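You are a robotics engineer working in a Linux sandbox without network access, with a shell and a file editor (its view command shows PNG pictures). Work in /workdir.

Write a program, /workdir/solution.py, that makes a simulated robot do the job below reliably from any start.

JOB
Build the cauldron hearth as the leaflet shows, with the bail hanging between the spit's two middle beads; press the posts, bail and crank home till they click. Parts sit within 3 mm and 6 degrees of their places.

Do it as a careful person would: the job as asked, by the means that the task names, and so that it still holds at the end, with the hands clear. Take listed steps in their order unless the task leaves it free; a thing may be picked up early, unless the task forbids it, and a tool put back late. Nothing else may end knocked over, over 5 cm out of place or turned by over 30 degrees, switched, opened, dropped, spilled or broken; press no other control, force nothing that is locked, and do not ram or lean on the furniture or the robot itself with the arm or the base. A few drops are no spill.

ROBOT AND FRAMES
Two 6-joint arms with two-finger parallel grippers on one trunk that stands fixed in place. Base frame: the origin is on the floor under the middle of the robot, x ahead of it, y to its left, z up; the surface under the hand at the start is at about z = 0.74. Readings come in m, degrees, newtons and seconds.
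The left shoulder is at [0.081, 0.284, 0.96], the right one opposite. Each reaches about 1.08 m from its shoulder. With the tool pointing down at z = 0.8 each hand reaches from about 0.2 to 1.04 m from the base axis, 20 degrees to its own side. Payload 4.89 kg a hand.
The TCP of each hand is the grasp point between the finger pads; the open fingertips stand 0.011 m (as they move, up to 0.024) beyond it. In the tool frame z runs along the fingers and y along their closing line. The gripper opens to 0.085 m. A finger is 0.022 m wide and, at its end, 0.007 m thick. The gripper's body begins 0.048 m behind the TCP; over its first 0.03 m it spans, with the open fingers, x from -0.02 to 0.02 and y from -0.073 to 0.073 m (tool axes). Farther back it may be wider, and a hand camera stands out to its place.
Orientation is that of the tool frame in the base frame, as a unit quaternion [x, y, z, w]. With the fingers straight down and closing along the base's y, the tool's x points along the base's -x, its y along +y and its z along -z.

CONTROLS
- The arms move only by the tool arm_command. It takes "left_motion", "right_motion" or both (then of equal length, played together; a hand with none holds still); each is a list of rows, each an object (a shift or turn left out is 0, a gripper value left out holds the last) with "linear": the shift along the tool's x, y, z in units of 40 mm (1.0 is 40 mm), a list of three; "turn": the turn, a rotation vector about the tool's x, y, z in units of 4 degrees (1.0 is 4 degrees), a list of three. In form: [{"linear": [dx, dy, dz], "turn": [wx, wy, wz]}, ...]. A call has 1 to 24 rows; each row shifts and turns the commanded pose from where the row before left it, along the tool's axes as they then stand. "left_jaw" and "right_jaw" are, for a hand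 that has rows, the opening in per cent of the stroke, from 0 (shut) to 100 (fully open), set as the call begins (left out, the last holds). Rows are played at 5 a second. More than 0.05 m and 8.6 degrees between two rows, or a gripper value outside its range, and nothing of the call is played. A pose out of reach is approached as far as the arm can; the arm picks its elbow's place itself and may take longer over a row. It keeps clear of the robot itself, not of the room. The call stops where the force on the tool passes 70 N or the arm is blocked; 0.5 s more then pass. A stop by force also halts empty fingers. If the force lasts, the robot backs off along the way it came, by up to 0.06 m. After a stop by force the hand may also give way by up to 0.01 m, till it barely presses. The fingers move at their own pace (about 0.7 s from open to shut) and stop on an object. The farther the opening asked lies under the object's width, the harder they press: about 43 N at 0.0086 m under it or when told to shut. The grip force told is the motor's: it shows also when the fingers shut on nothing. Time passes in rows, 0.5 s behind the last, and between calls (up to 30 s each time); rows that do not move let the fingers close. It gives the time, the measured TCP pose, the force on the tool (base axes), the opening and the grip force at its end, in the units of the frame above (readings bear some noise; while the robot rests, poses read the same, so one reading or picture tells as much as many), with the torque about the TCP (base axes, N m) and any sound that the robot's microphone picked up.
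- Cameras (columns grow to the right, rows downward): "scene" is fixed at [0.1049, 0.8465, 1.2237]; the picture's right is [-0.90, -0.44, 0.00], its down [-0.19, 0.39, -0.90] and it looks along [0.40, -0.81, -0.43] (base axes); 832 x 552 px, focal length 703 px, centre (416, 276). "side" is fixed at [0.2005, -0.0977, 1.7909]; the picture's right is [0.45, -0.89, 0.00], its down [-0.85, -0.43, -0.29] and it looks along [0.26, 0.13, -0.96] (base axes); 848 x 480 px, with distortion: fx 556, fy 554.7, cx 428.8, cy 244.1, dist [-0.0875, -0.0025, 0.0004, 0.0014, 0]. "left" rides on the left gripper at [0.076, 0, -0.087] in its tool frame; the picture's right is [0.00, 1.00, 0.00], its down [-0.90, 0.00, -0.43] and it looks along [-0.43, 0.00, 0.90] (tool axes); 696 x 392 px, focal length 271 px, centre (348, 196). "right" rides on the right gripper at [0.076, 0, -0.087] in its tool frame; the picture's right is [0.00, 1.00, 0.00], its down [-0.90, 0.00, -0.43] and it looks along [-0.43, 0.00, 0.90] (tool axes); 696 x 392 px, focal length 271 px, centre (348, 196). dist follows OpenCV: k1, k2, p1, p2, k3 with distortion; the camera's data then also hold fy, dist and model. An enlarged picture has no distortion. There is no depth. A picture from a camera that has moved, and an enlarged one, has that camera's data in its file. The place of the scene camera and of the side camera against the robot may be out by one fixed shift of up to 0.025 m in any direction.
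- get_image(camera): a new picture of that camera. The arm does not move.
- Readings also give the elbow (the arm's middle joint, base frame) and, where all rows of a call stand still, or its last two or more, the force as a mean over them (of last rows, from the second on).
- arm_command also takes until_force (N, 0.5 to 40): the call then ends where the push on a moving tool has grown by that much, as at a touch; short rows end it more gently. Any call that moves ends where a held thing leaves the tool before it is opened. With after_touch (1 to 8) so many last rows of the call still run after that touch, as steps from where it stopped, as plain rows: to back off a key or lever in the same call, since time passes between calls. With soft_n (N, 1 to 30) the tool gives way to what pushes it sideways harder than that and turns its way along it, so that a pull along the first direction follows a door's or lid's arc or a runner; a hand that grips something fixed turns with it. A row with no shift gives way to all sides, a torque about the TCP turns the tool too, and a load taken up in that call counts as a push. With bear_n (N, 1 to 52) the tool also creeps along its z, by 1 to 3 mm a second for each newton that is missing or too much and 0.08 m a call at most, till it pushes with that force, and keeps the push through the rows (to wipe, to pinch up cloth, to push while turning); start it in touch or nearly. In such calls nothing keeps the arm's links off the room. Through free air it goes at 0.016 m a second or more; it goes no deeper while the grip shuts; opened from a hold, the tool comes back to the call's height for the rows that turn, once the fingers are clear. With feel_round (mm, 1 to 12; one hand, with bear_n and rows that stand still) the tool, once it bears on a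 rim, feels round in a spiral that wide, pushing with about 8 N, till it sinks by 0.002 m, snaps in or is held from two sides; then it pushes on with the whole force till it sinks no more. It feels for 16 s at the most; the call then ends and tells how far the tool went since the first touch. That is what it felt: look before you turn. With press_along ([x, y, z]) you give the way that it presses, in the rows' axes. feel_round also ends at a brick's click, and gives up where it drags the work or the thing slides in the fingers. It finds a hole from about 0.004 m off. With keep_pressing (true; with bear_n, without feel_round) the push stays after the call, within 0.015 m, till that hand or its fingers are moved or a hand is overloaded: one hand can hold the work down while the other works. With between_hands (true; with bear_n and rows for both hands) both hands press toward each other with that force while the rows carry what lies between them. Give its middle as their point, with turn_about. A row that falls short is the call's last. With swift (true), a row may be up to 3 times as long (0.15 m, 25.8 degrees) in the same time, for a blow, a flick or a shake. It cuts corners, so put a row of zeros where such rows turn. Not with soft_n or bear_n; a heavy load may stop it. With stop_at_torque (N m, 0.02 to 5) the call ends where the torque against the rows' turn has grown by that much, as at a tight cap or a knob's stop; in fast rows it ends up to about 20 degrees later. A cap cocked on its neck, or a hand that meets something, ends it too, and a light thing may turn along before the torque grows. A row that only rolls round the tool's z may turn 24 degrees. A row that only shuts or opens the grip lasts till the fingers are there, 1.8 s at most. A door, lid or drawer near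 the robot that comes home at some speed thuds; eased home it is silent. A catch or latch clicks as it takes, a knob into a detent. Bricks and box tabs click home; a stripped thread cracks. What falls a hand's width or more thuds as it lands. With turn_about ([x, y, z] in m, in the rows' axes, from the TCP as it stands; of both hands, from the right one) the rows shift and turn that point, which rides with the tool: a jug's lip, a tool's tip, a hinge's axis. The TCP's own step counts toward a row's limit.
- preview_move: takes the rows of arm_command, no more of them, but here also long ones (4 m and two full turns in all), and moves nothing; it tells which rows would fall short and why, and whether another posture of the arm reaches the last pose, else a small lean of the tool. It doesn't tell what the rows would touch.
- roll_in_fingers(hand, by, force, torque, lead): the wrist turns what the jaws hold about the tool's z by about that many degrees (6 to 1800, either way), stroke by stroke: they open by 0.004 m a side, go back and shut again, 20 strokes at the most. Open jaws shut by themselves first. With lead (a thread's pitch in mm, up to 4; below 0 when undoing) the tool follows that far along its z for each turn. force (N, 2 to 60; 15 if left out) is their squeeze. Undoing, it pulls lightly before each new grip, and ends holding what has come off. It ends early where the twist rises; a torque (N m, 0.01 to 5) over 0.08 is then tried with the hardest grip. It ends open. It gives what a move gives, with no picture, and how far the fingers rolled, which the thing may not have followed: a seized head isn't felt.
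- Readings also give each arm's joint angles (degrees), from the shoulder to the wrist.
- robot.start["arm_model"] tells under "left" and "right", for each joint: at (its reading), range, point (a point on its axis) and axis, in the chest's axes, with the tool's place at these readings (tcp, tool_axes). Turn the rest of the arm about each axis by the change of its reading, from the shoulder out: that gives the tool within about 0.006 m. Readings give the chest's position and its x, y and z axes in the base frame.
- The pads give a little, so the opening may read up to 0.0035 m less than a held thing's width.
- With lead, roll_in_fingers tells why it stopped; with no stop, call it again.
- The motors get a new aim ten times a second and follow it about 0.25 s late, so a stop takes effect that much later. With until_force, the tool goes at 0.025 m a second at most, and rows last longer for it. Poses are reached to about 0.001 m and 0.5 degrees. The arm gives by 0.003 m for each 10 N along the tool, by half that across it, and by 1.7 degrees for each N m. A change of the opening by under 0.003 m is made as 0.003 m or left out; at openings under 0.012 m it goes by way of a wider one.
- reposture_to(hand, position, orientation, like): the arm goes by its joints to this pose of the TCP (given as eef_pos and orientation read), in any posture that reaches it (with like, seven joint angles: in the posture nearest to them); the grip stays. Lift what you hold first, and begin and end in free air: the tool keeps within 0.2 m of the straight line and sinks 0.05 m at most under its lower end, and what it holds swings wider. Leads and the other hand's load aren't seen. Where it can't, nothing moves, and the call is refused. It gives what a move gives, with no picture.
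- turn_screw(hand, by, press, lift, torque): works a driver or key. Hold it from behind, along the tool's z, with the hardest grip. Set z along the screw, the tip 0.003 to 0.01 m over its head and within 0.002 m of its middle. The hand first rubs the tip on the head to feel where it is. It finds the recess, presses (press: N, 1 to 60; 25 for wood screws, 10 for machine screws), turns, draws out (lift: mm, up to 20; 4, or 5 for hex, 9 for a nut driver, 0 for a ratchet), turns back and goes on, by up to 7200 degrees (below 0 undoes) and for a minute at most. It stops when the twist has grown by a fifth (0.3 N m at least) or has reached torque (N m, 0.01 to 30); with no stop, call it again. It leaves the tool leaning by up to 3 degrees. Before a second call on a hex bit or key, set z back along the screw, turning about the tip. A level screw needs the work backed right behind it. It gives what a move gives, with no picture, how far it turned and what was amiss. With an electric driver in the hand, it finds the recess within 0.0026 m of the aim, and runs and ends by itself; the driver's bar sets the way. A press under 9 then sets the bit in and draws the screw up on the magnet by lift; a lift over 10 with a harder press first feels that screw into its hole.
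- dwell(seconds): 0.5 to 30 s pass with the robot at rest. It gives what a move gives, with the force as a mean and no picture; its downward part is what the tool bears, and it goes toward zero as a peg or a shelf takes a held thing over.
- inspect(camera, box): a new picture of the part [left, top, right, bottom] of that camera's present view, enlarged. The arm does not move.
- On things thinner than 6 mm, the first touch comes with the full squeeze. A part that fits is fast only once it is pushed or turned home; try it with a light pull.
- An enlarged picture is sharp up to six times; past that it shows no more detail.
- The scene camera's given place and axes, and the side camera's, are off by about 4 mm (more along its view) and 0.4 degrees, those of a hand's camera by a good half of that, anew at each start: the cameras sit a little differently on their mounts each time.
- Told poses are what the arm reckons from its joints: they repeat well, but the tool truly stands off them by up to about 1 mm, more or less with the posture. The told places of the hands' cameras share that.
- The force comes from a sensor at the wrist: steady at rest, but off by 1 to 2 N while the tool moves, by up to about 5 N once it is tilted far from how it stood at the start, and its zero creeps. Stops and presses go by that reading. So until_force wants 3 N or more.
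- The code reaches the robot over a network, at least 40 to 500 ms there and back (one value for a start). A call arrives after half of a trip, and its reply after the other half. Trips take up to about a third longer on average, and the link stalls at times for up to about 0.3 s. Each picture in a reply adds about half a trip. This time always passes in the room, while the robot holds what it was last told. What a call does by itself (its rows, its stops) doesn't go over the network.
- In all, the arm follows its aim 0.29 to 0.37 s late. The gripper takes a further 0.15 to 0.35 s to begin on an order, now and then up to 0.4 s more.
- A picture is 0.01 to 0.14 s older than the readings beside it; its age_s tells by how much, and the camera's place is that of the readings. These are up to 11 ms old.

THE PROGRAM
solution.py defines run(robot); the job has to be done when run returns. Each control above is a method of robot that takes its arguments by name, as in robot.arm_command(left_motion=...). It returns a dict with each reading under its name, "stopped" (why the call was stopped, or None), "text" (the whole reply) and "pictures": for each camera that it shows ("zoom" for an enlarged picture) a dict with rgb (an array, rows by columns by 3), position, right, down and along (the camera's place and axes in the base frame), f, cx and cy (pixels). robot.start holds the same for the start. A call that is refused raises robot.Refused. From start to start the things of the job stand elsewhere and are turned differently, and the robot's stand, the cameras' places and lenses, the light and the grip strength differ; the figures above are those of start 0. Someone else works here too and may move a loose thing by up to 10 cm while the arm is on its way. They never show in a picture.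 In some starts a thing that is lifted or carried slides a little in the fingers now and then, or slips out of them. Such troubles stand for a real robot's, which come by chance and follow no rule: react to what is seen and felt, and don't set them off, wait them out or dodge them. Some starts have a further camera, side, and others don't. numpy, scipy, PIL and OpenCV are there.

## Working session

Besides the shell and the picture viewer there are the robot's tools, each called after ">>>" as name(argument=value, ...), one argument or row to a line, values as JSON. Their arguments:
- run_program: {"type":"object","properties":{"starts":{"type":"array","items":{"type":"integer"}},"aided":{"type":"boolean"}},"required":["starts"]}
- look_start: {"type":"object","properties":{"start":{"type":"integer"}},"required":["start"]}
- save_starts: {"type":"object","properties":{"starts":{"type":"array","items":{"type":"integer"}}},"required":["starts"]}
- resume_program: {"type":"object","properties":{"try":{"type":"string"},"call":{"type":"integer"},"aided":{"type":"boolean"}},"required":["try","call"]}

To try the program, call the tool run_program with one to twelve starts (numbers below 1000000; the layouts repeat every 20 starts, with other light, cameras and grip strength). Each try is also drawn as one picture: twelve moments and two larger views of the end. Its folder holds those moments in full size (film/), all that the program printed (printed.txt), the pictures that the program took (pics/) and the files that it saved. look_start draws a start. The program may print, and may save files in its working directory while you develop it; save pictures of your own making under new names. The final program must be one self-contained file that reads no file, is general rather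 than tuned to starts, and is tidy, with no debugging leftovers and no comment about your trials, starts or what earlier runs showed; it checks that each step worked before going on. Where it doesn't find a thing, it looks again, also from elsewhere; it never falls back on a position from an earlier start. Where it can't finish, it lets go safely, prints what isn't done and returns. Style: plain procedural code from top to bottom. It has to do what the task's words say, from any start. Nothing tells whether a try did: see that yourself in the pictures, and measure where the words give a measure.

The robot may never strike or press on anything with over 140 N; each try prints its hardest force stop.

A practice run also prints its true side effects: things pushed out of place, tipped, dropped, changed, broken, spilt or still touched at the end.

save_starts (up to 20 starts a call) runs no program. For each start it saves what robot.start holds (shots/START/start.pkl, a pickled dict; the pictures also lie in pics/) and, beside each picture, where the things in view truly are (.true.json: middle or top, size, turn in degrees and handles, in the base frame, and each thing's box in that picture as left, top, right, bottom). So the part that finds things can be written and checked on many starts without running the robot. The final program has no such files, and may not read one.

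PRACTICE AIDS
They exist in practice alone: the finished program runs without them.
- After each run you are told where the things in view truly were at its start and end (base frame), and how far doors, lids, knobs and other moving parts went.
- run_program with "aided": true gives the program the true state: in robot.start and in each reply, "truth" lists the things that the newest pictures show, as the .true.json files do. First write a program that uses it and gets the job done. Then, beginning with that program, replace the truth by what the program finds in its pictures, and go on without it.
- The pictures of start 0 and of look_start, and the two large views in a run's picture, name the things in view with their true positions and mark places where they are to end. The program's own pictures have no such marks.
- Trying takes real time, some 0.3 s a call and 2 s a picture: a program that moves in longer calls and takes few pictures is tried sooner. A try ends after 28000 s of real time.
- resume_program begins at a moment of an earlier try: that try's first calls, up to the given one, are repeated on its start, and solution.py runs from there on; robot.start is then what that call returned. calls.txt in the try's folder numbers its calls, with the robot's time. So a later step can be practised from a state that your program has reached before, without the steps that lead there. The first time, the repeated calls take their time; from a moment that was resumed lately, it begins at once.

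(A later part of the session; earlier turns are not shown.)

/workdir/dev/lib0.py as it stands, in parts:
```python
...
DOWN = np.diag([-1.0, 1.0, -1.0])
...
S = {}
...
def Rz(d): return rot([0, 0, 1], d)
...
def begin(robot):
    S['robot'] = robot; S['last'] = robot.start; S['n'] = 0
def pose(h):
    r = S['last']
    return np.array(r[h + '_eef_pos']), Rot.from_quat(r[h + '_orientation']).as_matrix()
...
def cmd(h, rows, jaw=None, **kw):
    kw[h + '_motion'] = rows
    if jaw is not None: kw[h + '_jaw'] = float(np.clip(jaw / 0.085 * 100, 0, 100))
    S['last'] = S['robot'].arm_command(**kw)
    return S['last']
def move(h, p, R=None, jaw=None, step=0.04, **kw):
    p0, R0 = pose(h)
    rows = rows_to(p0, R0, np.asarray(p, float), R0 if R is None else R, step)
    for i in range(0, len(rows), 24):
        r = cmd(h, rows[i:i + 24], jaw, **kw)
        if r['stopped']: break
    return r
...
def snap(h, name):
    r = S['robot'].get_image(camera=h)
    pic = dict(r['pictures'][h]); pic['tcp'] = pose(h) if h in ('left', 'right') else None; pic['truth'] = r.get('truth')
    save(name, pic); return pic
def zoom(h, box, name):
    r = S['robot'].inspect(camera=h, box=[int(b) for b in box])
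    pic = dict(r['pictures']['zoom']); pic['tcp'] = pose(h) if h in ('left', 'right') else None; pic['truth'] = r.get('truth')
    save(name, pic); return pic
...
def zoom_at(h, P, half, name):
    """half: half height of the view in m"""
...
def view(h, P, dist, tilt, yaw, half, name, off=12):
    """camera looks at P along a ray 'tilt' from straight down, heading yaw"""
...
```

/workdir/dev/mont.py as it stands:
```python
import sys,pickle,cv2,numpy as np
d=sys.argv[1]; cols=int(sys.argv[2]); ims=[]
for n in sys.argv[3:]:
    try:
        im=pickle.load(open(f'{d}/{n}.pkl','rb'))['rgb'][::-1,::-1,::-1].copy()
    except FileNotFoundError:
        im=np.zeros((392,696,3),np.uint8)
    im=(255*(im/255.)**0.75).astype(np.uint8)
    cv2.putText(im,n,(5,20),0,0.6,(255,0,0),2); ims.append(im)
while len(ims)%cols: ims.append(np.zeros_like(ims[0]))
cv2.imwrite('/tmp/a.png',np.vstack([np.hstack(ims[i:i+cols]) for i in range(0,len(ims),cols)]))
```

View /tmp/b.png

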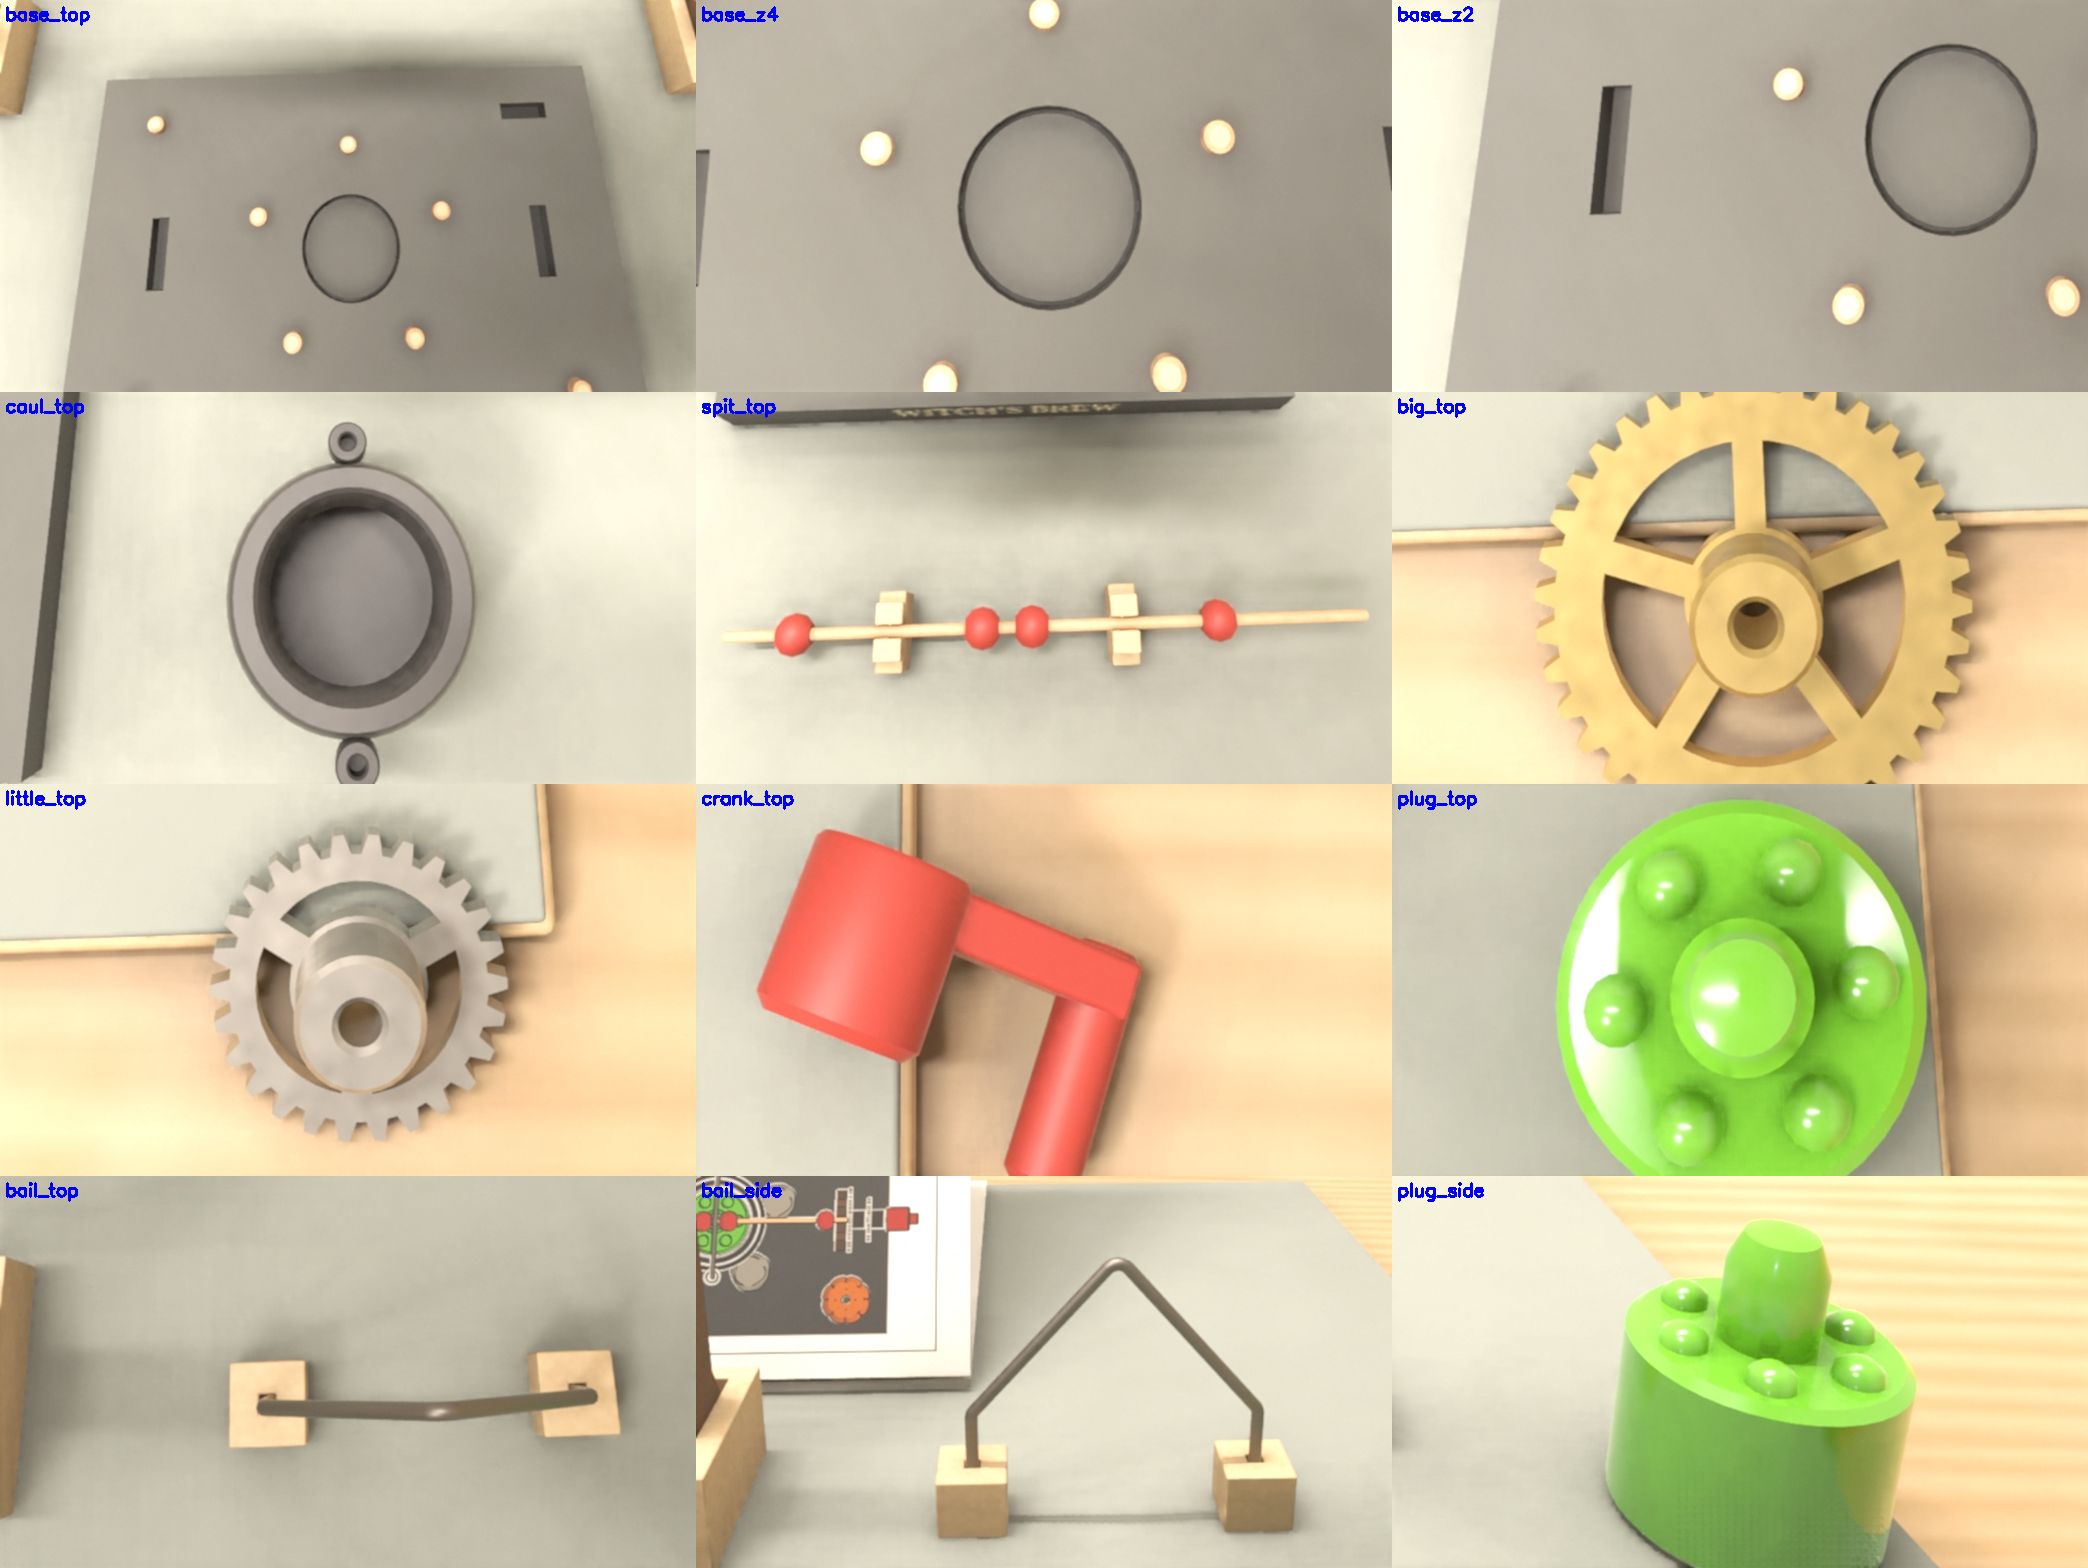

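View /tmp/c.png

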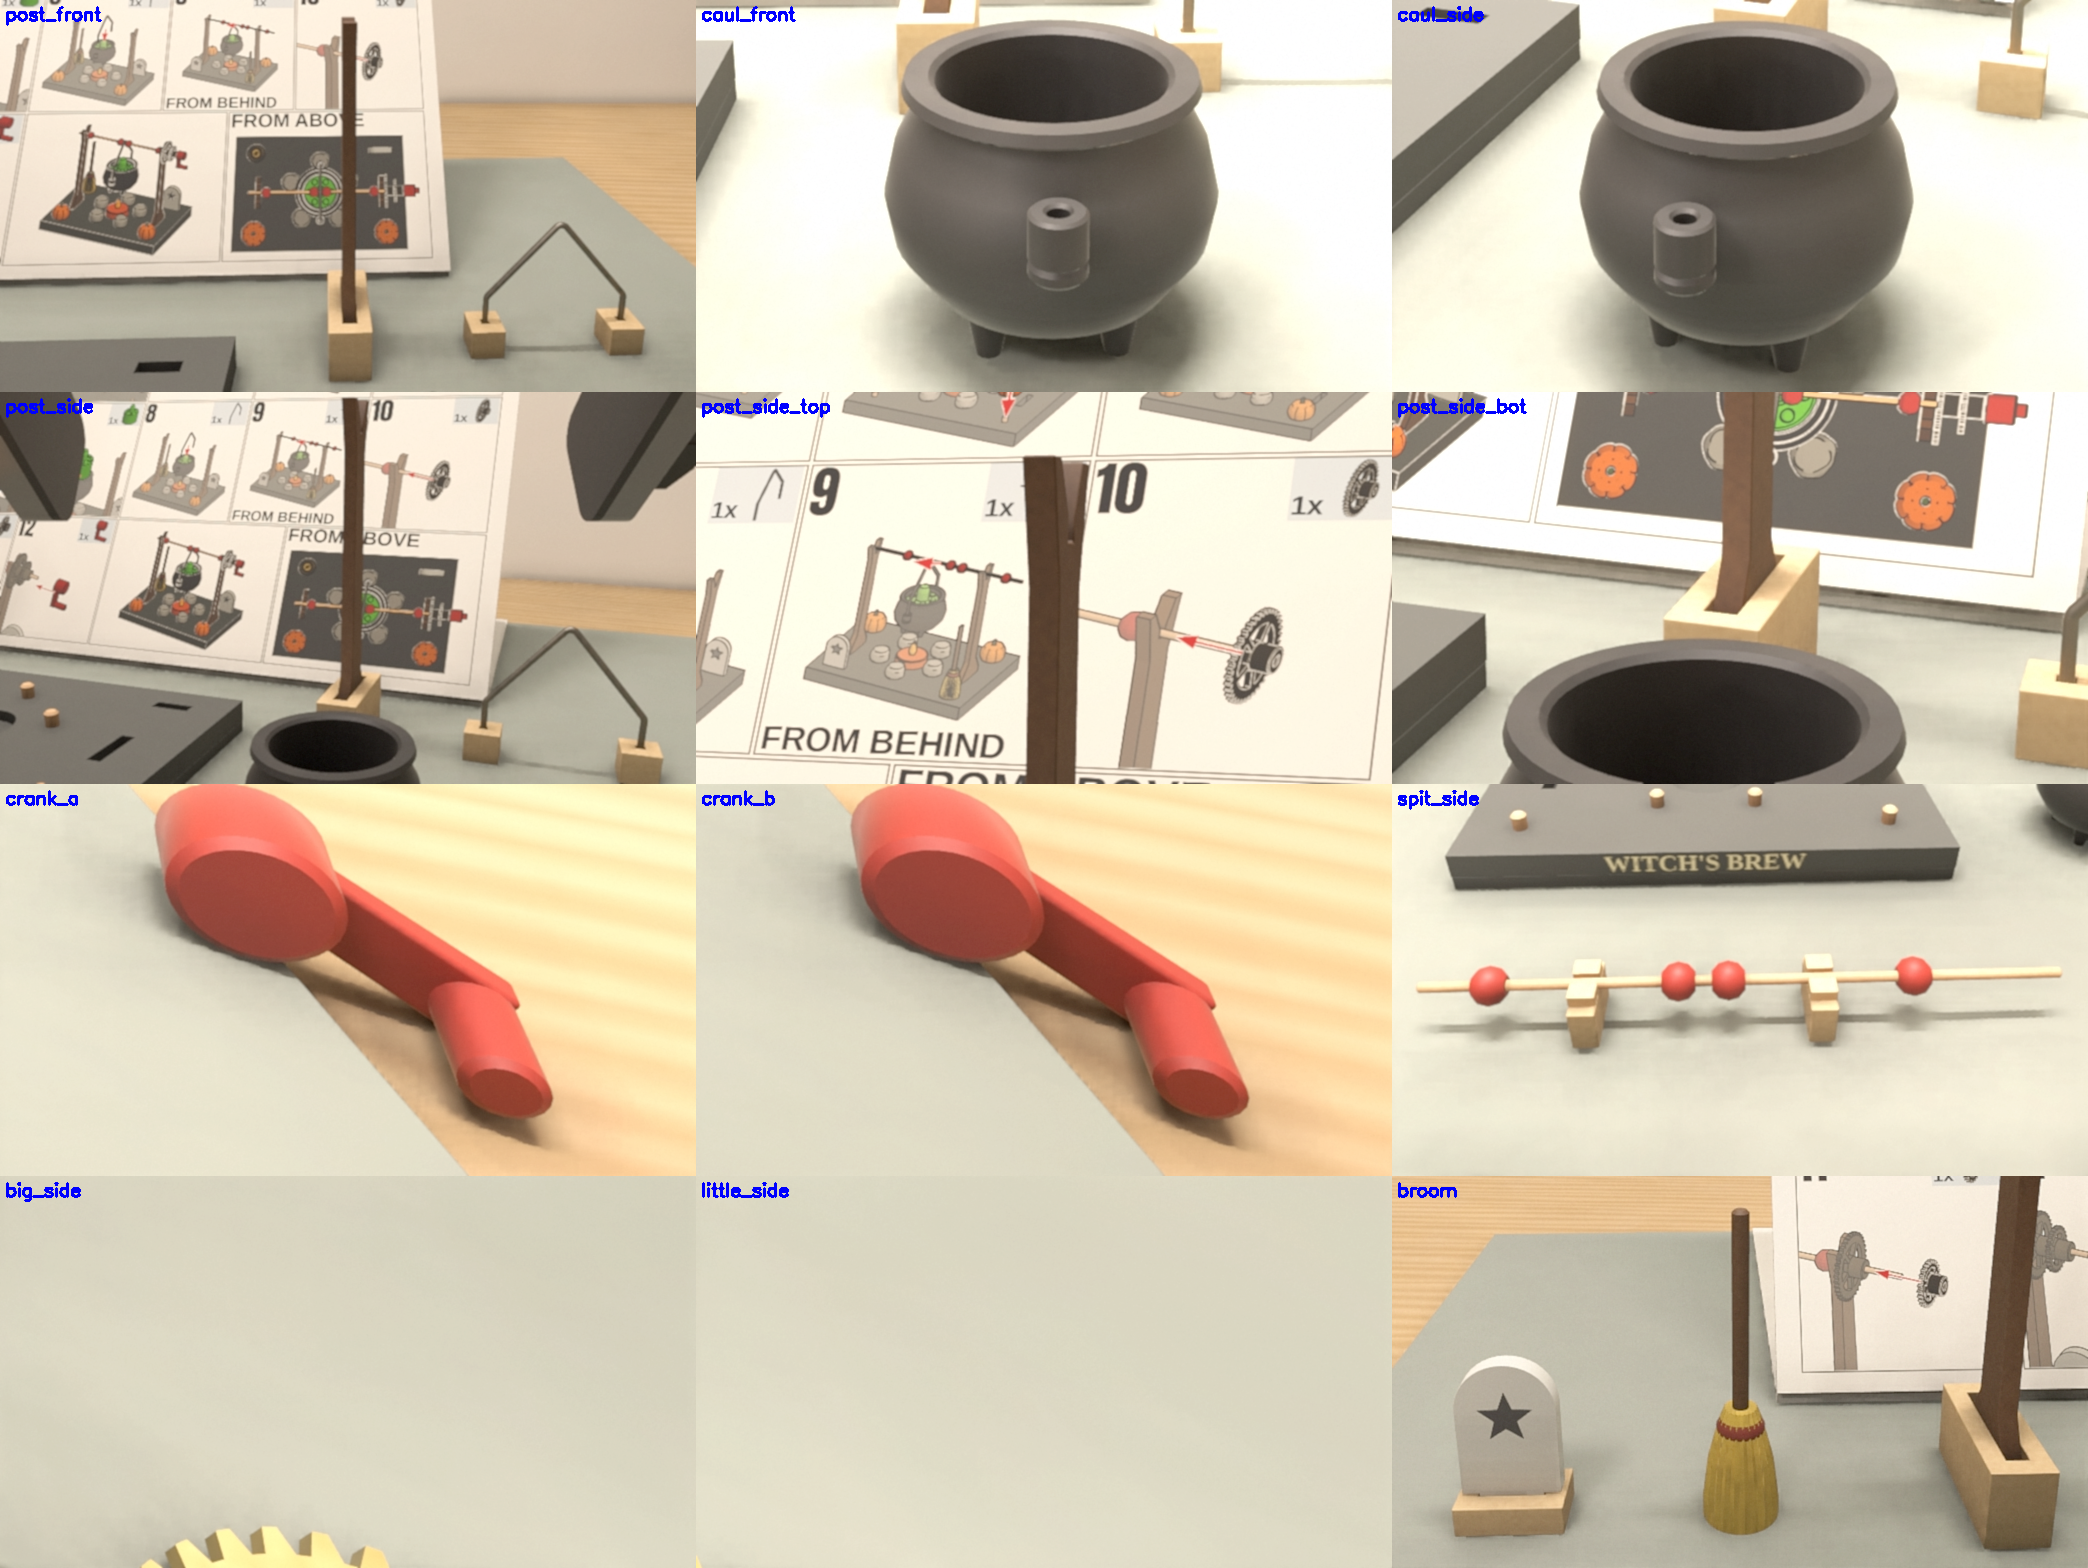

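View /tmp/a.png

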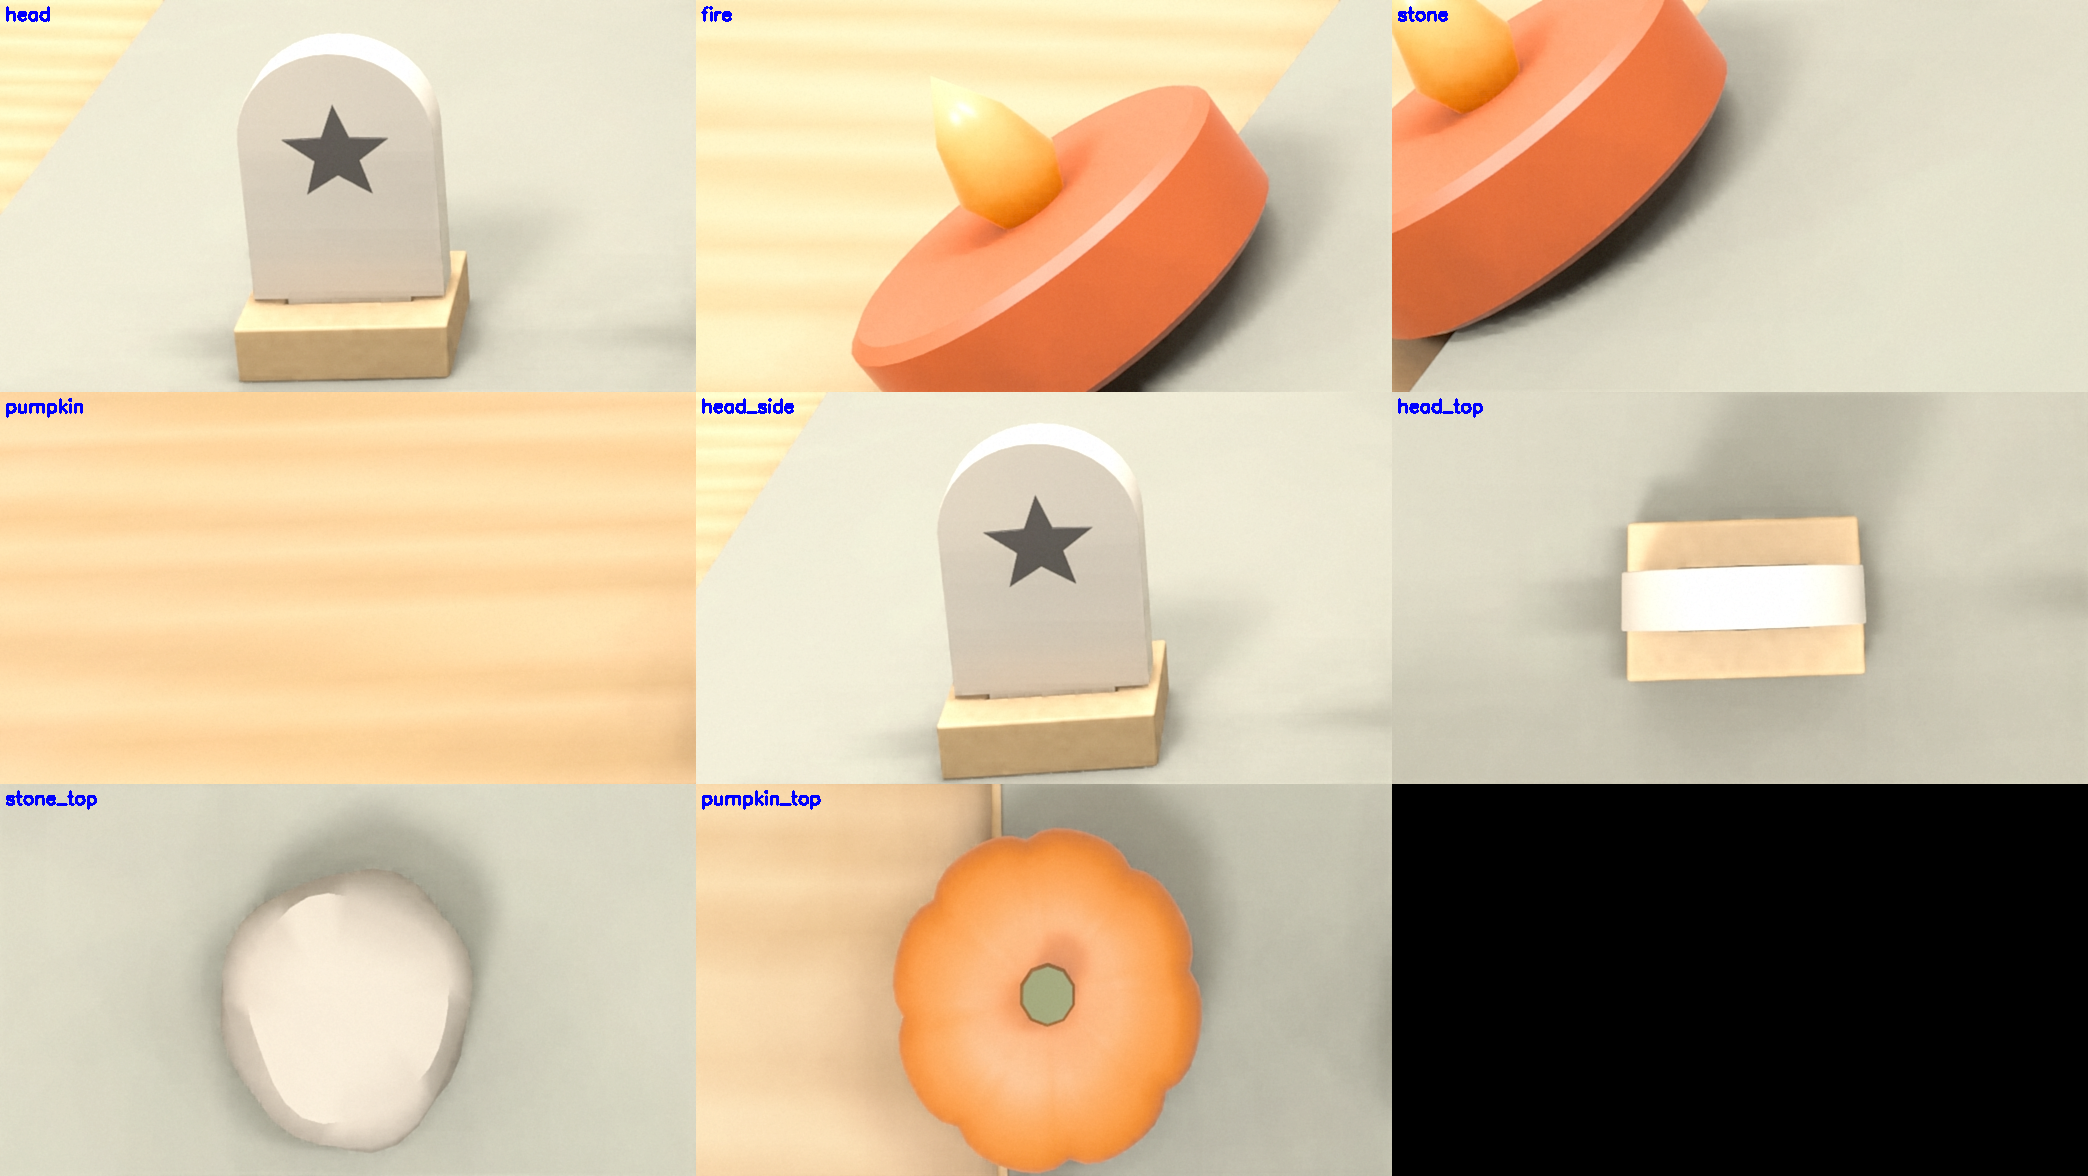

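```bash
cd /workdir/dev; cat > kin.py <<'EOF'
from lib0 import *
def arm(start,h):
    m=start['arm_model'][h]; keep=[0,1,3,4,5,6]
    c=np.array(start['chest position'])
    ax=np.array(m['axis'])[keep]
    return dict(at=np.array(m['at'])[keep],range=np.array(m['range'])[keep],point=np.array(m['point'])[keep]+c,axis=ax/np.linalg.norm(ax,axis=1)[:,None],tcp=np.array(m['tcp'])+c,R=Rot.from_matrix(np.array(m['tool_axes']).T).as_matrix())
def fk(a,q):
    R=np.eye(3); t=np.zeros(3); pts=[];axs=[]
    for Q,p,x in zip(Rot.from_rotvec(a['axis']*np.radians(q-a['at'])[:,None]).as_matrix(),a['point'],a['axis']):
        pts.append(R@p+t); axs.append(R@x)
        t=t+R@(p-Q@p); R=R@Q
    return R@a['tcp']+t,R@a['R'],np.array(pts),np.array(axs)
def ik(a,p,R,q):
    q=np.array(q,float)
    for i in range(100):
        p0,R0,pts,axs=fk(a,q)
        e=np.r_[p-p0,0.3*Rot.from_matrix(R@R0.T).as_rotvec()]
        if np.linalg.norm(e)<1e-5: return q
        J=np.c_[np.cross(axs,p0-pts),0.3*axs].T
        d=np.degrees(np.linalg.solve(J.T@J+1e-5*np.eye(6),J.T@e))
        q+=d*min(1,15/np.abs(d).max())
    return None
EOF
cat > t.py <<'EOF'
from kin import *
np.set_printoptions(precision=3,suppress=True,linewidth=150)
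s=pickle.load(open('../shots/0/start.pkl','rb'))
a=arm(s,'right'); q=a['at']
for n in 'bail_top bail_side post_front caul_front caul_side post_side crank_a crank_b spit_side big_side'.split():
    p=pickle.load(open(f'../runs/004_start0/{n}.pkl','rb'))
    q=ik(a,*p['tcp'],q); print(n,p['tcp'][0],p['tcp'][1][:,2],q, fk(a,q)[2][3:,2])
EOF
python3 t.py; sed -n 20,40p ../runs/004_start0/calls.txt
```

```text
bail_top [ 0.646 -0.19   0.922] [ 0.  0. -1.] [  9.101  23.528  94.637 118.162  89.994   9.1  ] [1.165 1.165 1.065]
bail_side [ 0.474 -0.191  0.891] [ 0.745  0.004 -0.667] [ 20.104  19.022 147.638 213.083 104.579  13.694] [0.98  0.98  0.986]
post_front [ 0.448 -0.11   0.933] [ 0.797 -0.005 -0.604] [ 36.551  16.384 140.518 203.405 118.598  24.301] [1.007 1.007 1.019]
caul_front [ 0.363 -0.139  0.881] [ 0.748  0.002 -0.664] [ 40.528  18.307 151.996 210.935 118.99   29.336] [0.977 0.977 0.976]
caul_side [ 0.382 -0.162  0.881] [ 0.707  0.249 -0.662] [ 20.092  20.183 160.223 228.911  90.519   0.144] [0.967 0.967 0.975]
post_side [ 0.384 -0.162  0.882] [ 0.704  0.255 -0.662] [ 19.366  19.95  160.319 228.776  89.584  -0.656] [0.967 0.967 0.976]
crank_a [ 0.384 -0.162  0.882] [ 0.704  0.255 -0.662] [ 19.366  19.91  160.318 228.736  89.584  -0.656] [0.967 0.967 0.976]
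crank_b [ 0.384 -0.162  0.882] [ 0.704  0.255 -0.662] [ 19.366  19.91  160.318 228.736  89.584  -0.656] [0.967 0.967 0.976]
spit_side [0.318 0.022 0.869] [ 0.524 -0.001 -0.852] [ 56.606  17.057 128.392 164.112 115.936  52.387] [1.043 1.043 0.99 ]
big_side [ 0.301 -0.113  0.861] [ 0.457  0.318 -0.831] [ 29.91    4.736 159.059 197.517  87.258  -2.041] [1.007 1.007 0.979]
20 14.4 s inspect
21 16.2 s arm_command
22 17.1 s arm_command
23 17.2 s inspect
24 18.6 s arm_command
25 19.5 s arm_command
26 19.6 s inspect
27 20.9 s arm_command
28 21.8 s arm_command
29 21.9 s inspect
30 24.2 s arm_command
31 25.1 s arm_command
32 25.2 s inspect
33 25.4 s inspect
34 26.7 s arm_command
35 27.6 s arm_command
36 27.7 s inspect
37 29.2 s arm_command
38 30.1 s arm_command
39 30.2 s inspect
40 31.6 s arm_command
```

```bash
cd /workdir/dev; cat > e1.py <<'EOF'
def campose(h):
    p=S['robot'].get_image(camera=h)['pictures'][h]
    M=np.array([p['right'],p['down'],p['along']]).T
    C=np.array([[0,1,0],[-0.9027,0,-0.4302],[-0.4302,0,0.9027]]).T
    return p['position'],M@C.T
def run(robot):
    begin(robot)
    np.set_printoptions(precision=4,suppress=True,linewidth=150)
    h='right'
    def rep(tag,p,R):
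        q,Q=pose(h); print(tag,(q-p)*1000,np.degrees(Rot.from_matrix(Q@R.T).as_rotvec()),S['last']['time_s'],S['last'][h+'_wrist_force'])
    p=np.array([0.5,0.0,0.93]); move(h,p,DOWN); rep('move',p,DOWN)
    for i in range(3): cmd(h,[{}]); rep('still',p,DOWN)
    S['last']=robot.dwell(seconds=1); rep('dwell',p,DOWN)
    for i in range(3): move(h,p,DOWN); rep('again',p,DOWN)
    for d in (0.0002,0.0002,0.0005,0.001,-0.0003,0.01):
        p=p+[d,-d,d]; move(h,p,DOWN); rep(f'step {d}',p,DOWN)
        S['last']=robot.dwell(seconds=0.5); rep('  dwell',p,DOWN)
    p=p+[0,-0.2,0]; move(h,p,Rz(60)@DOWN); rep('far',p,Rz(60)@DOWN)
    S['last']=robot.dwell(seconds=0.5); rep('  dwell',p,Rz(60)@DOWN)
    for i in range(3): move(h,p,Rz(60)@DOWN); rep('again',p,Rz(60)@DOWN)
    move(h,p,DOWN)
    for w in (0.06,0.04,0.03,0.02,0.012,0.008,0.0):
        cmd(h,[{}],w); print(w,S['last'][h+'_gripper_width'],S['last'][h+'_gripper_force'],S['last']['time_s'])
    move(h,[0.4,-0.2,0.79],DOWN)
    r=move(h,[0.4,-0.2,0.76],DOWN,until_force=4,step=0.002); print(r['text'])
    S['last']=robot.dwell(seconds=0.5); print(S['last']['text'])
    for i in range(4):
        r=cmd(h,[{'linear':[0,0,0.025]}]); print(r['right_eef_pos'],r['right_wrist_force'])
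    for i in range(2):
        r=cmd(h,[{}]); print(r['right_eef_pos'],r['right_wrist_force'])
    move(h,[0.4,-0.2,0.79],DOWN)
    for w in (0.02,0.04,0.085):
        cmd(h,[{}],w)
        r=move(h,[0.4,-0.2,0.75],DOWN,until_force=4,step=0.002); print(w,r['stopped'],r['right_eef_pos'],r['right_wrist_force'])
        move(h,[0.4,-0.2,0.78],DOWN)
    move(h,[0.4,-0.2,0.95],DOWN)
    B=np.array([0.484,0.038,0.762])
    for h in ('right','left'):
        k=0
        for yaw in (0,-90,90,0):
            move(h,[0.484,0.038,0.97 if k<3 else 0.92],Rz(yaw)@DOWN); cmd(h,[{}])
            snap(h,f'cal_{h}{k}w'); zoom_at(h,B,0.06,f'cal_{h}{k}'); k+=1
        for w in (0.03,0.0):
            cmd(h,[{}],w); p=snap(h,f'fing_{h}{w}w'); zoom(h,[232,196,464,326],f'fing_{h}{w}'); print(S['last'][h+'_gripper_width'])
        move(h,[0.45,-0.25 if h=='right' else 0.35,1.0],DOWN,0.085)
    # gripper seen by the other hand
    P=np.array([0.45,-0.05,0.95])
    move('right',P,DOWN)
    view('left',P+[0,0,0.06],0.3,80,-90,0.13,'grip_side')
    move('right',P,Rz(90)@DOWN)
    zoom_at('left',P+[0,0,0.06],0.13,'grip_front85')
    cmd('right',[{}],0.03); zoom_at('left',P+[0,0,0.06],0.13,'grip_front30'); zoom_at('left',P,0.04,'grip_front30z')
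    cmd('right',[{}],0.0); zoom_at('left',P+[0,0,0.06],0.13,'grip_front0'); zoom_at('left',P,0.04,'grip_front0z')
    print(S['last']['text'])
    move('right',[0.45,-0.25,1.0],DOWN)
    view('left',[0.565,0.19,0.83],0.22,70,-90,0.08,'post_face')
    zoom_at('left',[0.565,0.19,0.88],0.0,'post_face_top')
    zoom_at('left',[0.565,0.19,0.78],0.0,'post_face_bot')
    print(S['last']['text'])
EOF
cat lib0.py e1.py > ../solution.py
```

```text
(no output)
```

>>> run_program(
  starts=[0],
)

```text
start 0: the program ran to its end; ended at 138 s after 117 calls; force stops 0; side effects: none; picture: runs/005_start0/film.png
truly, at the start (base frame, m): hearth base middle [0.484, 0.038, 0.757], turned -88.0 degrees; fire light middle [0.488, 0.402, 0.762], turned 132.0 degrees; hearth stone middle [0.292, 0.185, 0.753], turned -89.0 degrees; hearth stone middle [0.366, 0.327, 0.753], turned 49.0 degrees; hearth stone middle [0.307, 0.343, 0.753], turned -4.0 degrees; hearth stone middle [0.435, 0.346, 0.753], turned 168.0 degrees; hearth stone middle [0.381, 0.215, 0.753], turned -162.0 degrees; small pumpkin middle [0.308, 0.388, 0.758], turned -127.0 degrees; small pumpkin middle [0.281, 0.233, 0.756], turned 43.0 degrees; toy broom middle [0.552, 0.265, 0.792], turned -88.0 degrees; headstone middle [0.55, 0.33, 0.771], turned -88.0 degrees; lugged cauldron middle [0.459, -0.138, 0.769], turned 2.0 degrees; potion plug middle [0.545, -0.297, 0.77], turned 156.0 degrees; beaded spit middle [0.349, 0.022, 0.762], turned -178.0 degrees; big spit gear middle [0.296, -0.225, 0.75], turned -141.0 degrees; little spit gear middle [0.3, -0.31, 0.749], turned -63.0 degrees
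truly, at the end (base frame, m): hearth base middle [0.484, 0.038, 0.757], turned -88.0 degrees; fire light middle [0.488, 0.402, 0.762], turned 132.0 degrees; hearth stone middle [0.292, 0.185, 0.753], turned -89.0 degrees; hearth stone middle [0.366, 0.327, 0.753], turned 49.0 degrees; hearth stone middle [0.307, 0.343, 0.753], turned -4.0 degrees; hearth stone middle [0.435, 0.346, 0.753], turned 168.0 degrees; hearth stone middle [0.381, 0.215, 0.753], turned -162.0 degrees; small pumpkin middle [0.308, 0.388, 0.758], turned -127.0 degrees; small pumpkin middle [0.281, 0.233, 0.756], turned 43.0 degrees; toy broom middle [0.552, 0.265, 0.792], turned -88.0 degrees; headstone middle [0.55, 0.33, 0.771], turned -88.0 degrees; lugged cauldron middle [0.459, -0.138, 0.769], turned 2.0 degrees; potion plug middle [0.545, -0.297, 0.77], turned 156.0 degrees; beaded spit middle [0.349, 0.022, 0.762], turned -178.0 degrees; big spit gear middle [0.296, -0.225, 0.75], turned -141.0 degrees; little spit gear middle [0.3, -0.31, 0.749], turned -63.0 degrees
5, -0.7, 13.0]
[0.4005, -0.1998, 0.77] [-2.4, -0.4, 12.6]
[0.4005, -0.1998, 0.77] [-2.4, -0.6, 12.8]
0.02 stopped in row 11 (right hand): the force on the tool changed by as much as was asked; the commanded pose now lies on the row's line, as far along as the tool got [0.4001, -0.2003, 0.7703] [-0.1, -0.2, 1.1]
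0.04 stopped in row 8 (right hand): the force on the tool changed by as much as was asked; the commanded pose now lies on the row's line, as far along as the tool got [0.3999, -0.1998, 0.7686] [0.7, 0.1, 0.6]
0.085 stopped in row 14 (right hand): the force on the tool changed by as much as was asked; the commanded pose now lies on the row's line, as far along as the tool got [0.4, -0.1998, 0.7569] [-0.2, 0.6, 0.9]
0.03
0.0
0.0295
0.0
time_s: 131.3
left_eef_pos: [0.4501, 0.1348, 1.0975]
left_orientation: [0.589, 0.593, -0.387, 0.388]
left_wrist_force: [0.4, -0.2, -2.7]
left_mean force: [0.3, -0.21, -2.68]
left_moment: [-0.37, 0.03, -0.01]
left_gripper_width: 0.0853
left_gripper_force: 0.1
left_joint angles: [-10.7, -11.8, 0.0, 123.3, 89.1, 25.5, -114.5]
left_elbow: [-0.0239, 0.397, 1.3761]
right_eef_pos: [0.4497, -0.0496, 0.95]
right_orientation: [0.708, -0.707, 0.0, -0.001]
right_wrist_force: [0.0, 0.4, 0.2]
right_mean force: [0.05, 0.26, -0.04]
right_moment: [-0.04, -0.01, 0.01]
right_gripper_width: 0.0
right_gripper_force: 34.0
right_joint angles: [29.1, 10.2, 0.0, 108.2, 118.6, 90.0, -60.9]
right_elbow: [0.122, -0.3772, 1.3779]
right joints allow a turn about the tool's z of: [230.0, -110.0]
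chest position: [-0.0, 0.0001, 0.9599]
chest axes: [[1.0, 0.0, 0.0], [0.0, 1.0, 0.0], [0.0, 0.0, 1.0]]
time_s: 137.8
left_eef_pos: [0.5661, 0.281, 0.9198]
left_orientation: [0.625, 0.62, -0.335, 0.335]
left_wrist_force: [0.1, 0.0, -2.3]
left_mean force: [0.27, -0.04, -2.25]
left_moment: [-0.28, 0.02, 0.03]
left_gripper_width: 0.0853
left_gripper_force: 0.1
left_joint angles: [-22.3, 16.0, 0.0, 116.5, 102.5, 39.6, -127.2]
left_elbow: [0.1709, 0.458, 1.3681]
right_eef_pos: [0.4498, -0.2497, 1.0001]
right_orientation: [0.002, 1.0, -0.003, 0.003]
right_wrist_force: [0.0, 0.2, 0.3]
right_mean force: [0.17, 0.14, 0.32]
right_moment: [0.02, -0.02, -0.01]
right_gripper_width: 0.0
right_gripper_force: 33.1
right_joint angles: [5.4, -8.6, 0.0, 119.3, 111.0, 90.3, 5.6]
right_elbow: [-0.0039, -0.4191, 1.38]
left joints allow a turn about the tool's z of: [40.0, -300.0]
chest position: [-0.0, 0.0001, 0.9599]
chest axes: [[1.0, 0.0, 0.0], [0.0, 1.0, 0.0], [0.0, 0.0, 1.0]]
```

```bash
cd /workdir/dev; cat ../runs/005_start0/printed.txt | grep -v -e elbow -e chest -e "left_[egmow]" | cut -c1-200; python3 mont.py ../runs/005_start0 3 cal_right0w cal_right1 cal_left2 fing_right0.03w fing_right0.03 fing_right0.0 grip_side grip_front85 grip_front30 grip_front30z grip_front0 grip_front0z post_face post_face_top post_face_bot
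```

```text
move [-0.1 -0.  -0.7] [-0.1146 -0.1146  0.    ] 1.7 [0.1, 0.2, 0.7]
still [ 0.2 -0.4 -0.4] [0. 0. 0.] 2.6 [0.5, 0.1, 0.8]
still [ 0.2 -0.3 -0.4] [0. 0. 0.] 3.5 [0.2, 0.2, 0.9]
still [ 0.2 -0.3 -0.4] [0. 0. 0.] 4.4 [0.5, 0.1, 0.8]
dwell [ 0.2 -0.3 -0.4] [0. 0. 0.] 6.0 [0.5, 0.1, 0.6]
again [-0.2  0.7  1. ] [ 0.     -0.1146  0.    ] 6.9 [0.1, 0.0, 0.8]
again [ 0.1 -0.2 -0.4] [0. 0. 0.] 7.8 [0.7, -0.1, 0.5]
again [ 0.1 -0.2 -0.3] [0. 0. 0.] 8.7 [0.5, -0.2, 0.1]
step 0.0002 [-0.1  0.  -0.5] [0. 0. 0.] 9.6 [0.6, -0.1, 0.5]
  dwell [-0.1  0.  -0.5] [0. 0. 0.] 10.7 [0.4, 0.0, 0.4]
step 0.0002 [-0.4  0.3  0.5] [ 0.     -0.1146  0.    ] 11.7 [-0.2, 0.1, 0.3]
  dwell [-0.4  0.3  0.4] [0. 0. 0.] 12.8 [-0.2, 0.1, 0.4]
step 0.0005 [-0.4 -0.1  0. ] [0. 0. 0.] 13.7 [0.2, 0.1, 0.4]
  dwell [-0.5 -0.1  0. ] [0. 0. 0.] 14.8 [0.2, 0.0, 0.4]
step 0.001 [ 0.6 -0.5 -0.1] [0. 0. 0.] 15.7 [0.0, 0.1, 0.6]
  dwell [ 0.5 -0.5 -0.2] [0. 0. 0.] 16.7 [-0.1, 0.0, 0.5]
step -0.0003 [0.1 0.2 0.4] [ 0.     -0.1146  0.    ] 17.6 [-0.1, -0.1, 0.1]
  dwell [0.1 0.1 0.4] [0. 0. 0.] 18.7 [0.2, 0.0, 0.2]
step 0.01 [-0.1  0.3 -0.3] [0. 0. 0.] 19.6 [0.0, 0.1, -0.2]
  dwell [-0.2  0.4 -0.3] [0. 0. 0.] 20.7 [-0.1, 0.3, -0.2]
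far [-0.1 -0.9 -0.6] [0.1412 0.2139 0.1581] 23.1 [0.1, 0.4, 0.0]
  dwell [-0.1 -0.6 -0.5] [0.1411 0.2137 0.1006] 24.2 [-0.1, 0.5, 0.3]
again [0.3 0.6 0.4] [-0.4121  0.0266  0.1006] 25.1 [-0.2, -0.3, 0.1]
again [ 0.1 -0.6 -0.7] [ 0.3702 -0.183   0.1006] 26.0 [0.3, 0.0, 0.5]
again [0.  0.7 0.6] [ 0.0419  0.1565 -0.4108] 26.9 [0.6, 0.3, 0.0]
0.06 0.0603 0.0 30.5
0.04 0.0405 0.1 32.0
0.03 0.0304 0.0 33.3
0.02 0.0204 0.0 34.6
0.012 0.0125 0.1 35.7
0.008 0.0084 0.1 37.0
0.0 0.0 34.3 38.3
time_s: 43.1
left_joint angles: [-8.9, 1.3, 0.0, 102.5, 103.8, 90.0, -8.9]
right_eef_pos: [0.4004, -0.1998, 0.77]
right_orientation: [0.003, 1.0, -0.001, 0.001]
right_wrist_force: [-0.2, 0.6, 1.1]
right_moment: [-0.06, -0.02, 0.01]
right_gripper_width: 0.0
right_gripper_force: 34.6
right_joint angles: [13.6, 16.2, 0.0, 139.1, 155.4, 90.1, 14.0]
right joints allow a turn about the tool's z of: [160.0, -180.0]
stopped in row 12 (right hand): the force on the tool changed by as much as was asked; the commanded pose now lies on the row's line, as far along as the tool got
time_s: 44.2
left_joint angles: [-8.9, 1.3, 0.0, 102.5, 103.8, 90.0, -8.9]
right_eef_pos: [0.4004, -0.1998, 0.77]
right_orientation: [0.003, 1.0, -0.001, 0.001]
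right_wrist_force: [-0.4, 0.5, 1.3]
right_mean force: [-0.16, 0.45, 1.21]
right_moment: [-0.06, -0.05, 0.01]
right_gripper_width: 0.0
right_gripper_force: 34.8
right_joint angles: [13.6, 16.2, 0.0, 139.1, 155.5, 90.1, 14.0]
[0.4004, -0.1998, 0.77] [-0.6, -0.1, 4.2]
[0.4005, -0.1998, 0.77] [-1.2, 0.0, 7.1]
[0.4005, -0.1998, 0.77] [-1.8, -0.4, 10.0]
[0.4005, -0.1998, 0.77] [-2.5, -0.7, 13.0]
[0.4005, -0.1998, 0.77] [-2.4, -0.4, 12.6]
[0.4005, -0.1998, 0.77] [-2.4, -0.6, 12.8]
0.02 stopped in row 11 (right hand): the force on the tool changed by as much as was asked; the commanded pose now lies on the row's line, as far along as the tool got [0.4001, -0.2003, 0.7703] [-0.1,
0.04 stopped in row 8 (right hand): the force on the tool changed by as much as was asked; the commanded pose now lies on the row's line, as far along as the tool got [0.3999, -0.1998, 0.7686] [0.7, 0
0.085 stopped in row 14 (right hand): the force on the tool changed by as much as was asked; the commanded pose now lies on the row's line, as far along as the tool got [0.4, -0.1998, 0.7569] [-0.2, 0
0.03
0.0
0.0295
0.0
time_s: 131.3
left_joint angles: [-10.7, -11.8, 0.0, 123.3, 89.1, 25.5, -114.5]
right_eef_pos: [0.4497, -0.0496, 0.95]
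right_orientation: [0.708, -0.707, 0.0, -0.001]
right_wrist_force: [0.0, 0.4, 0.2]
right_mean force: [0.05, 0.26, -0.04]
right_moment: [-0.04, -0.01, 0.01]
right_gripper_width: 0.0
right_gripper_force: 34.0
right_joint angles: [29.1, 10.2, 0.0, 108.2, 118.6, 90.0, -60.9]
right joints allow a turn about the tool's z of: [230.0, -110.0]
time_s: 137.8
left_joint angles: [-22.3, 16.0, 0.0, 116.5, 102.5, 39.6, -127.2]
right_eef_pos: [0.4498, -0.2497, 1.0001]
right_orientation: [0.002, 1.0, -0.003, 0.003]
right_wrist_force: [0.0, 0.2, 0.3]
right_mean force: [0.17, 0.14, 0.32]
right_moment: [0.02, -0.02, -0.01]
right_gripper_width: 0.0
right_gripper_force: 33.1
right_joint angles: [5.4, -8.6, 0.0, 119.3, 111.0, 90.3, 5.6]
left joints allow a turn about the tool's z of: [40.0, -300.0]
```

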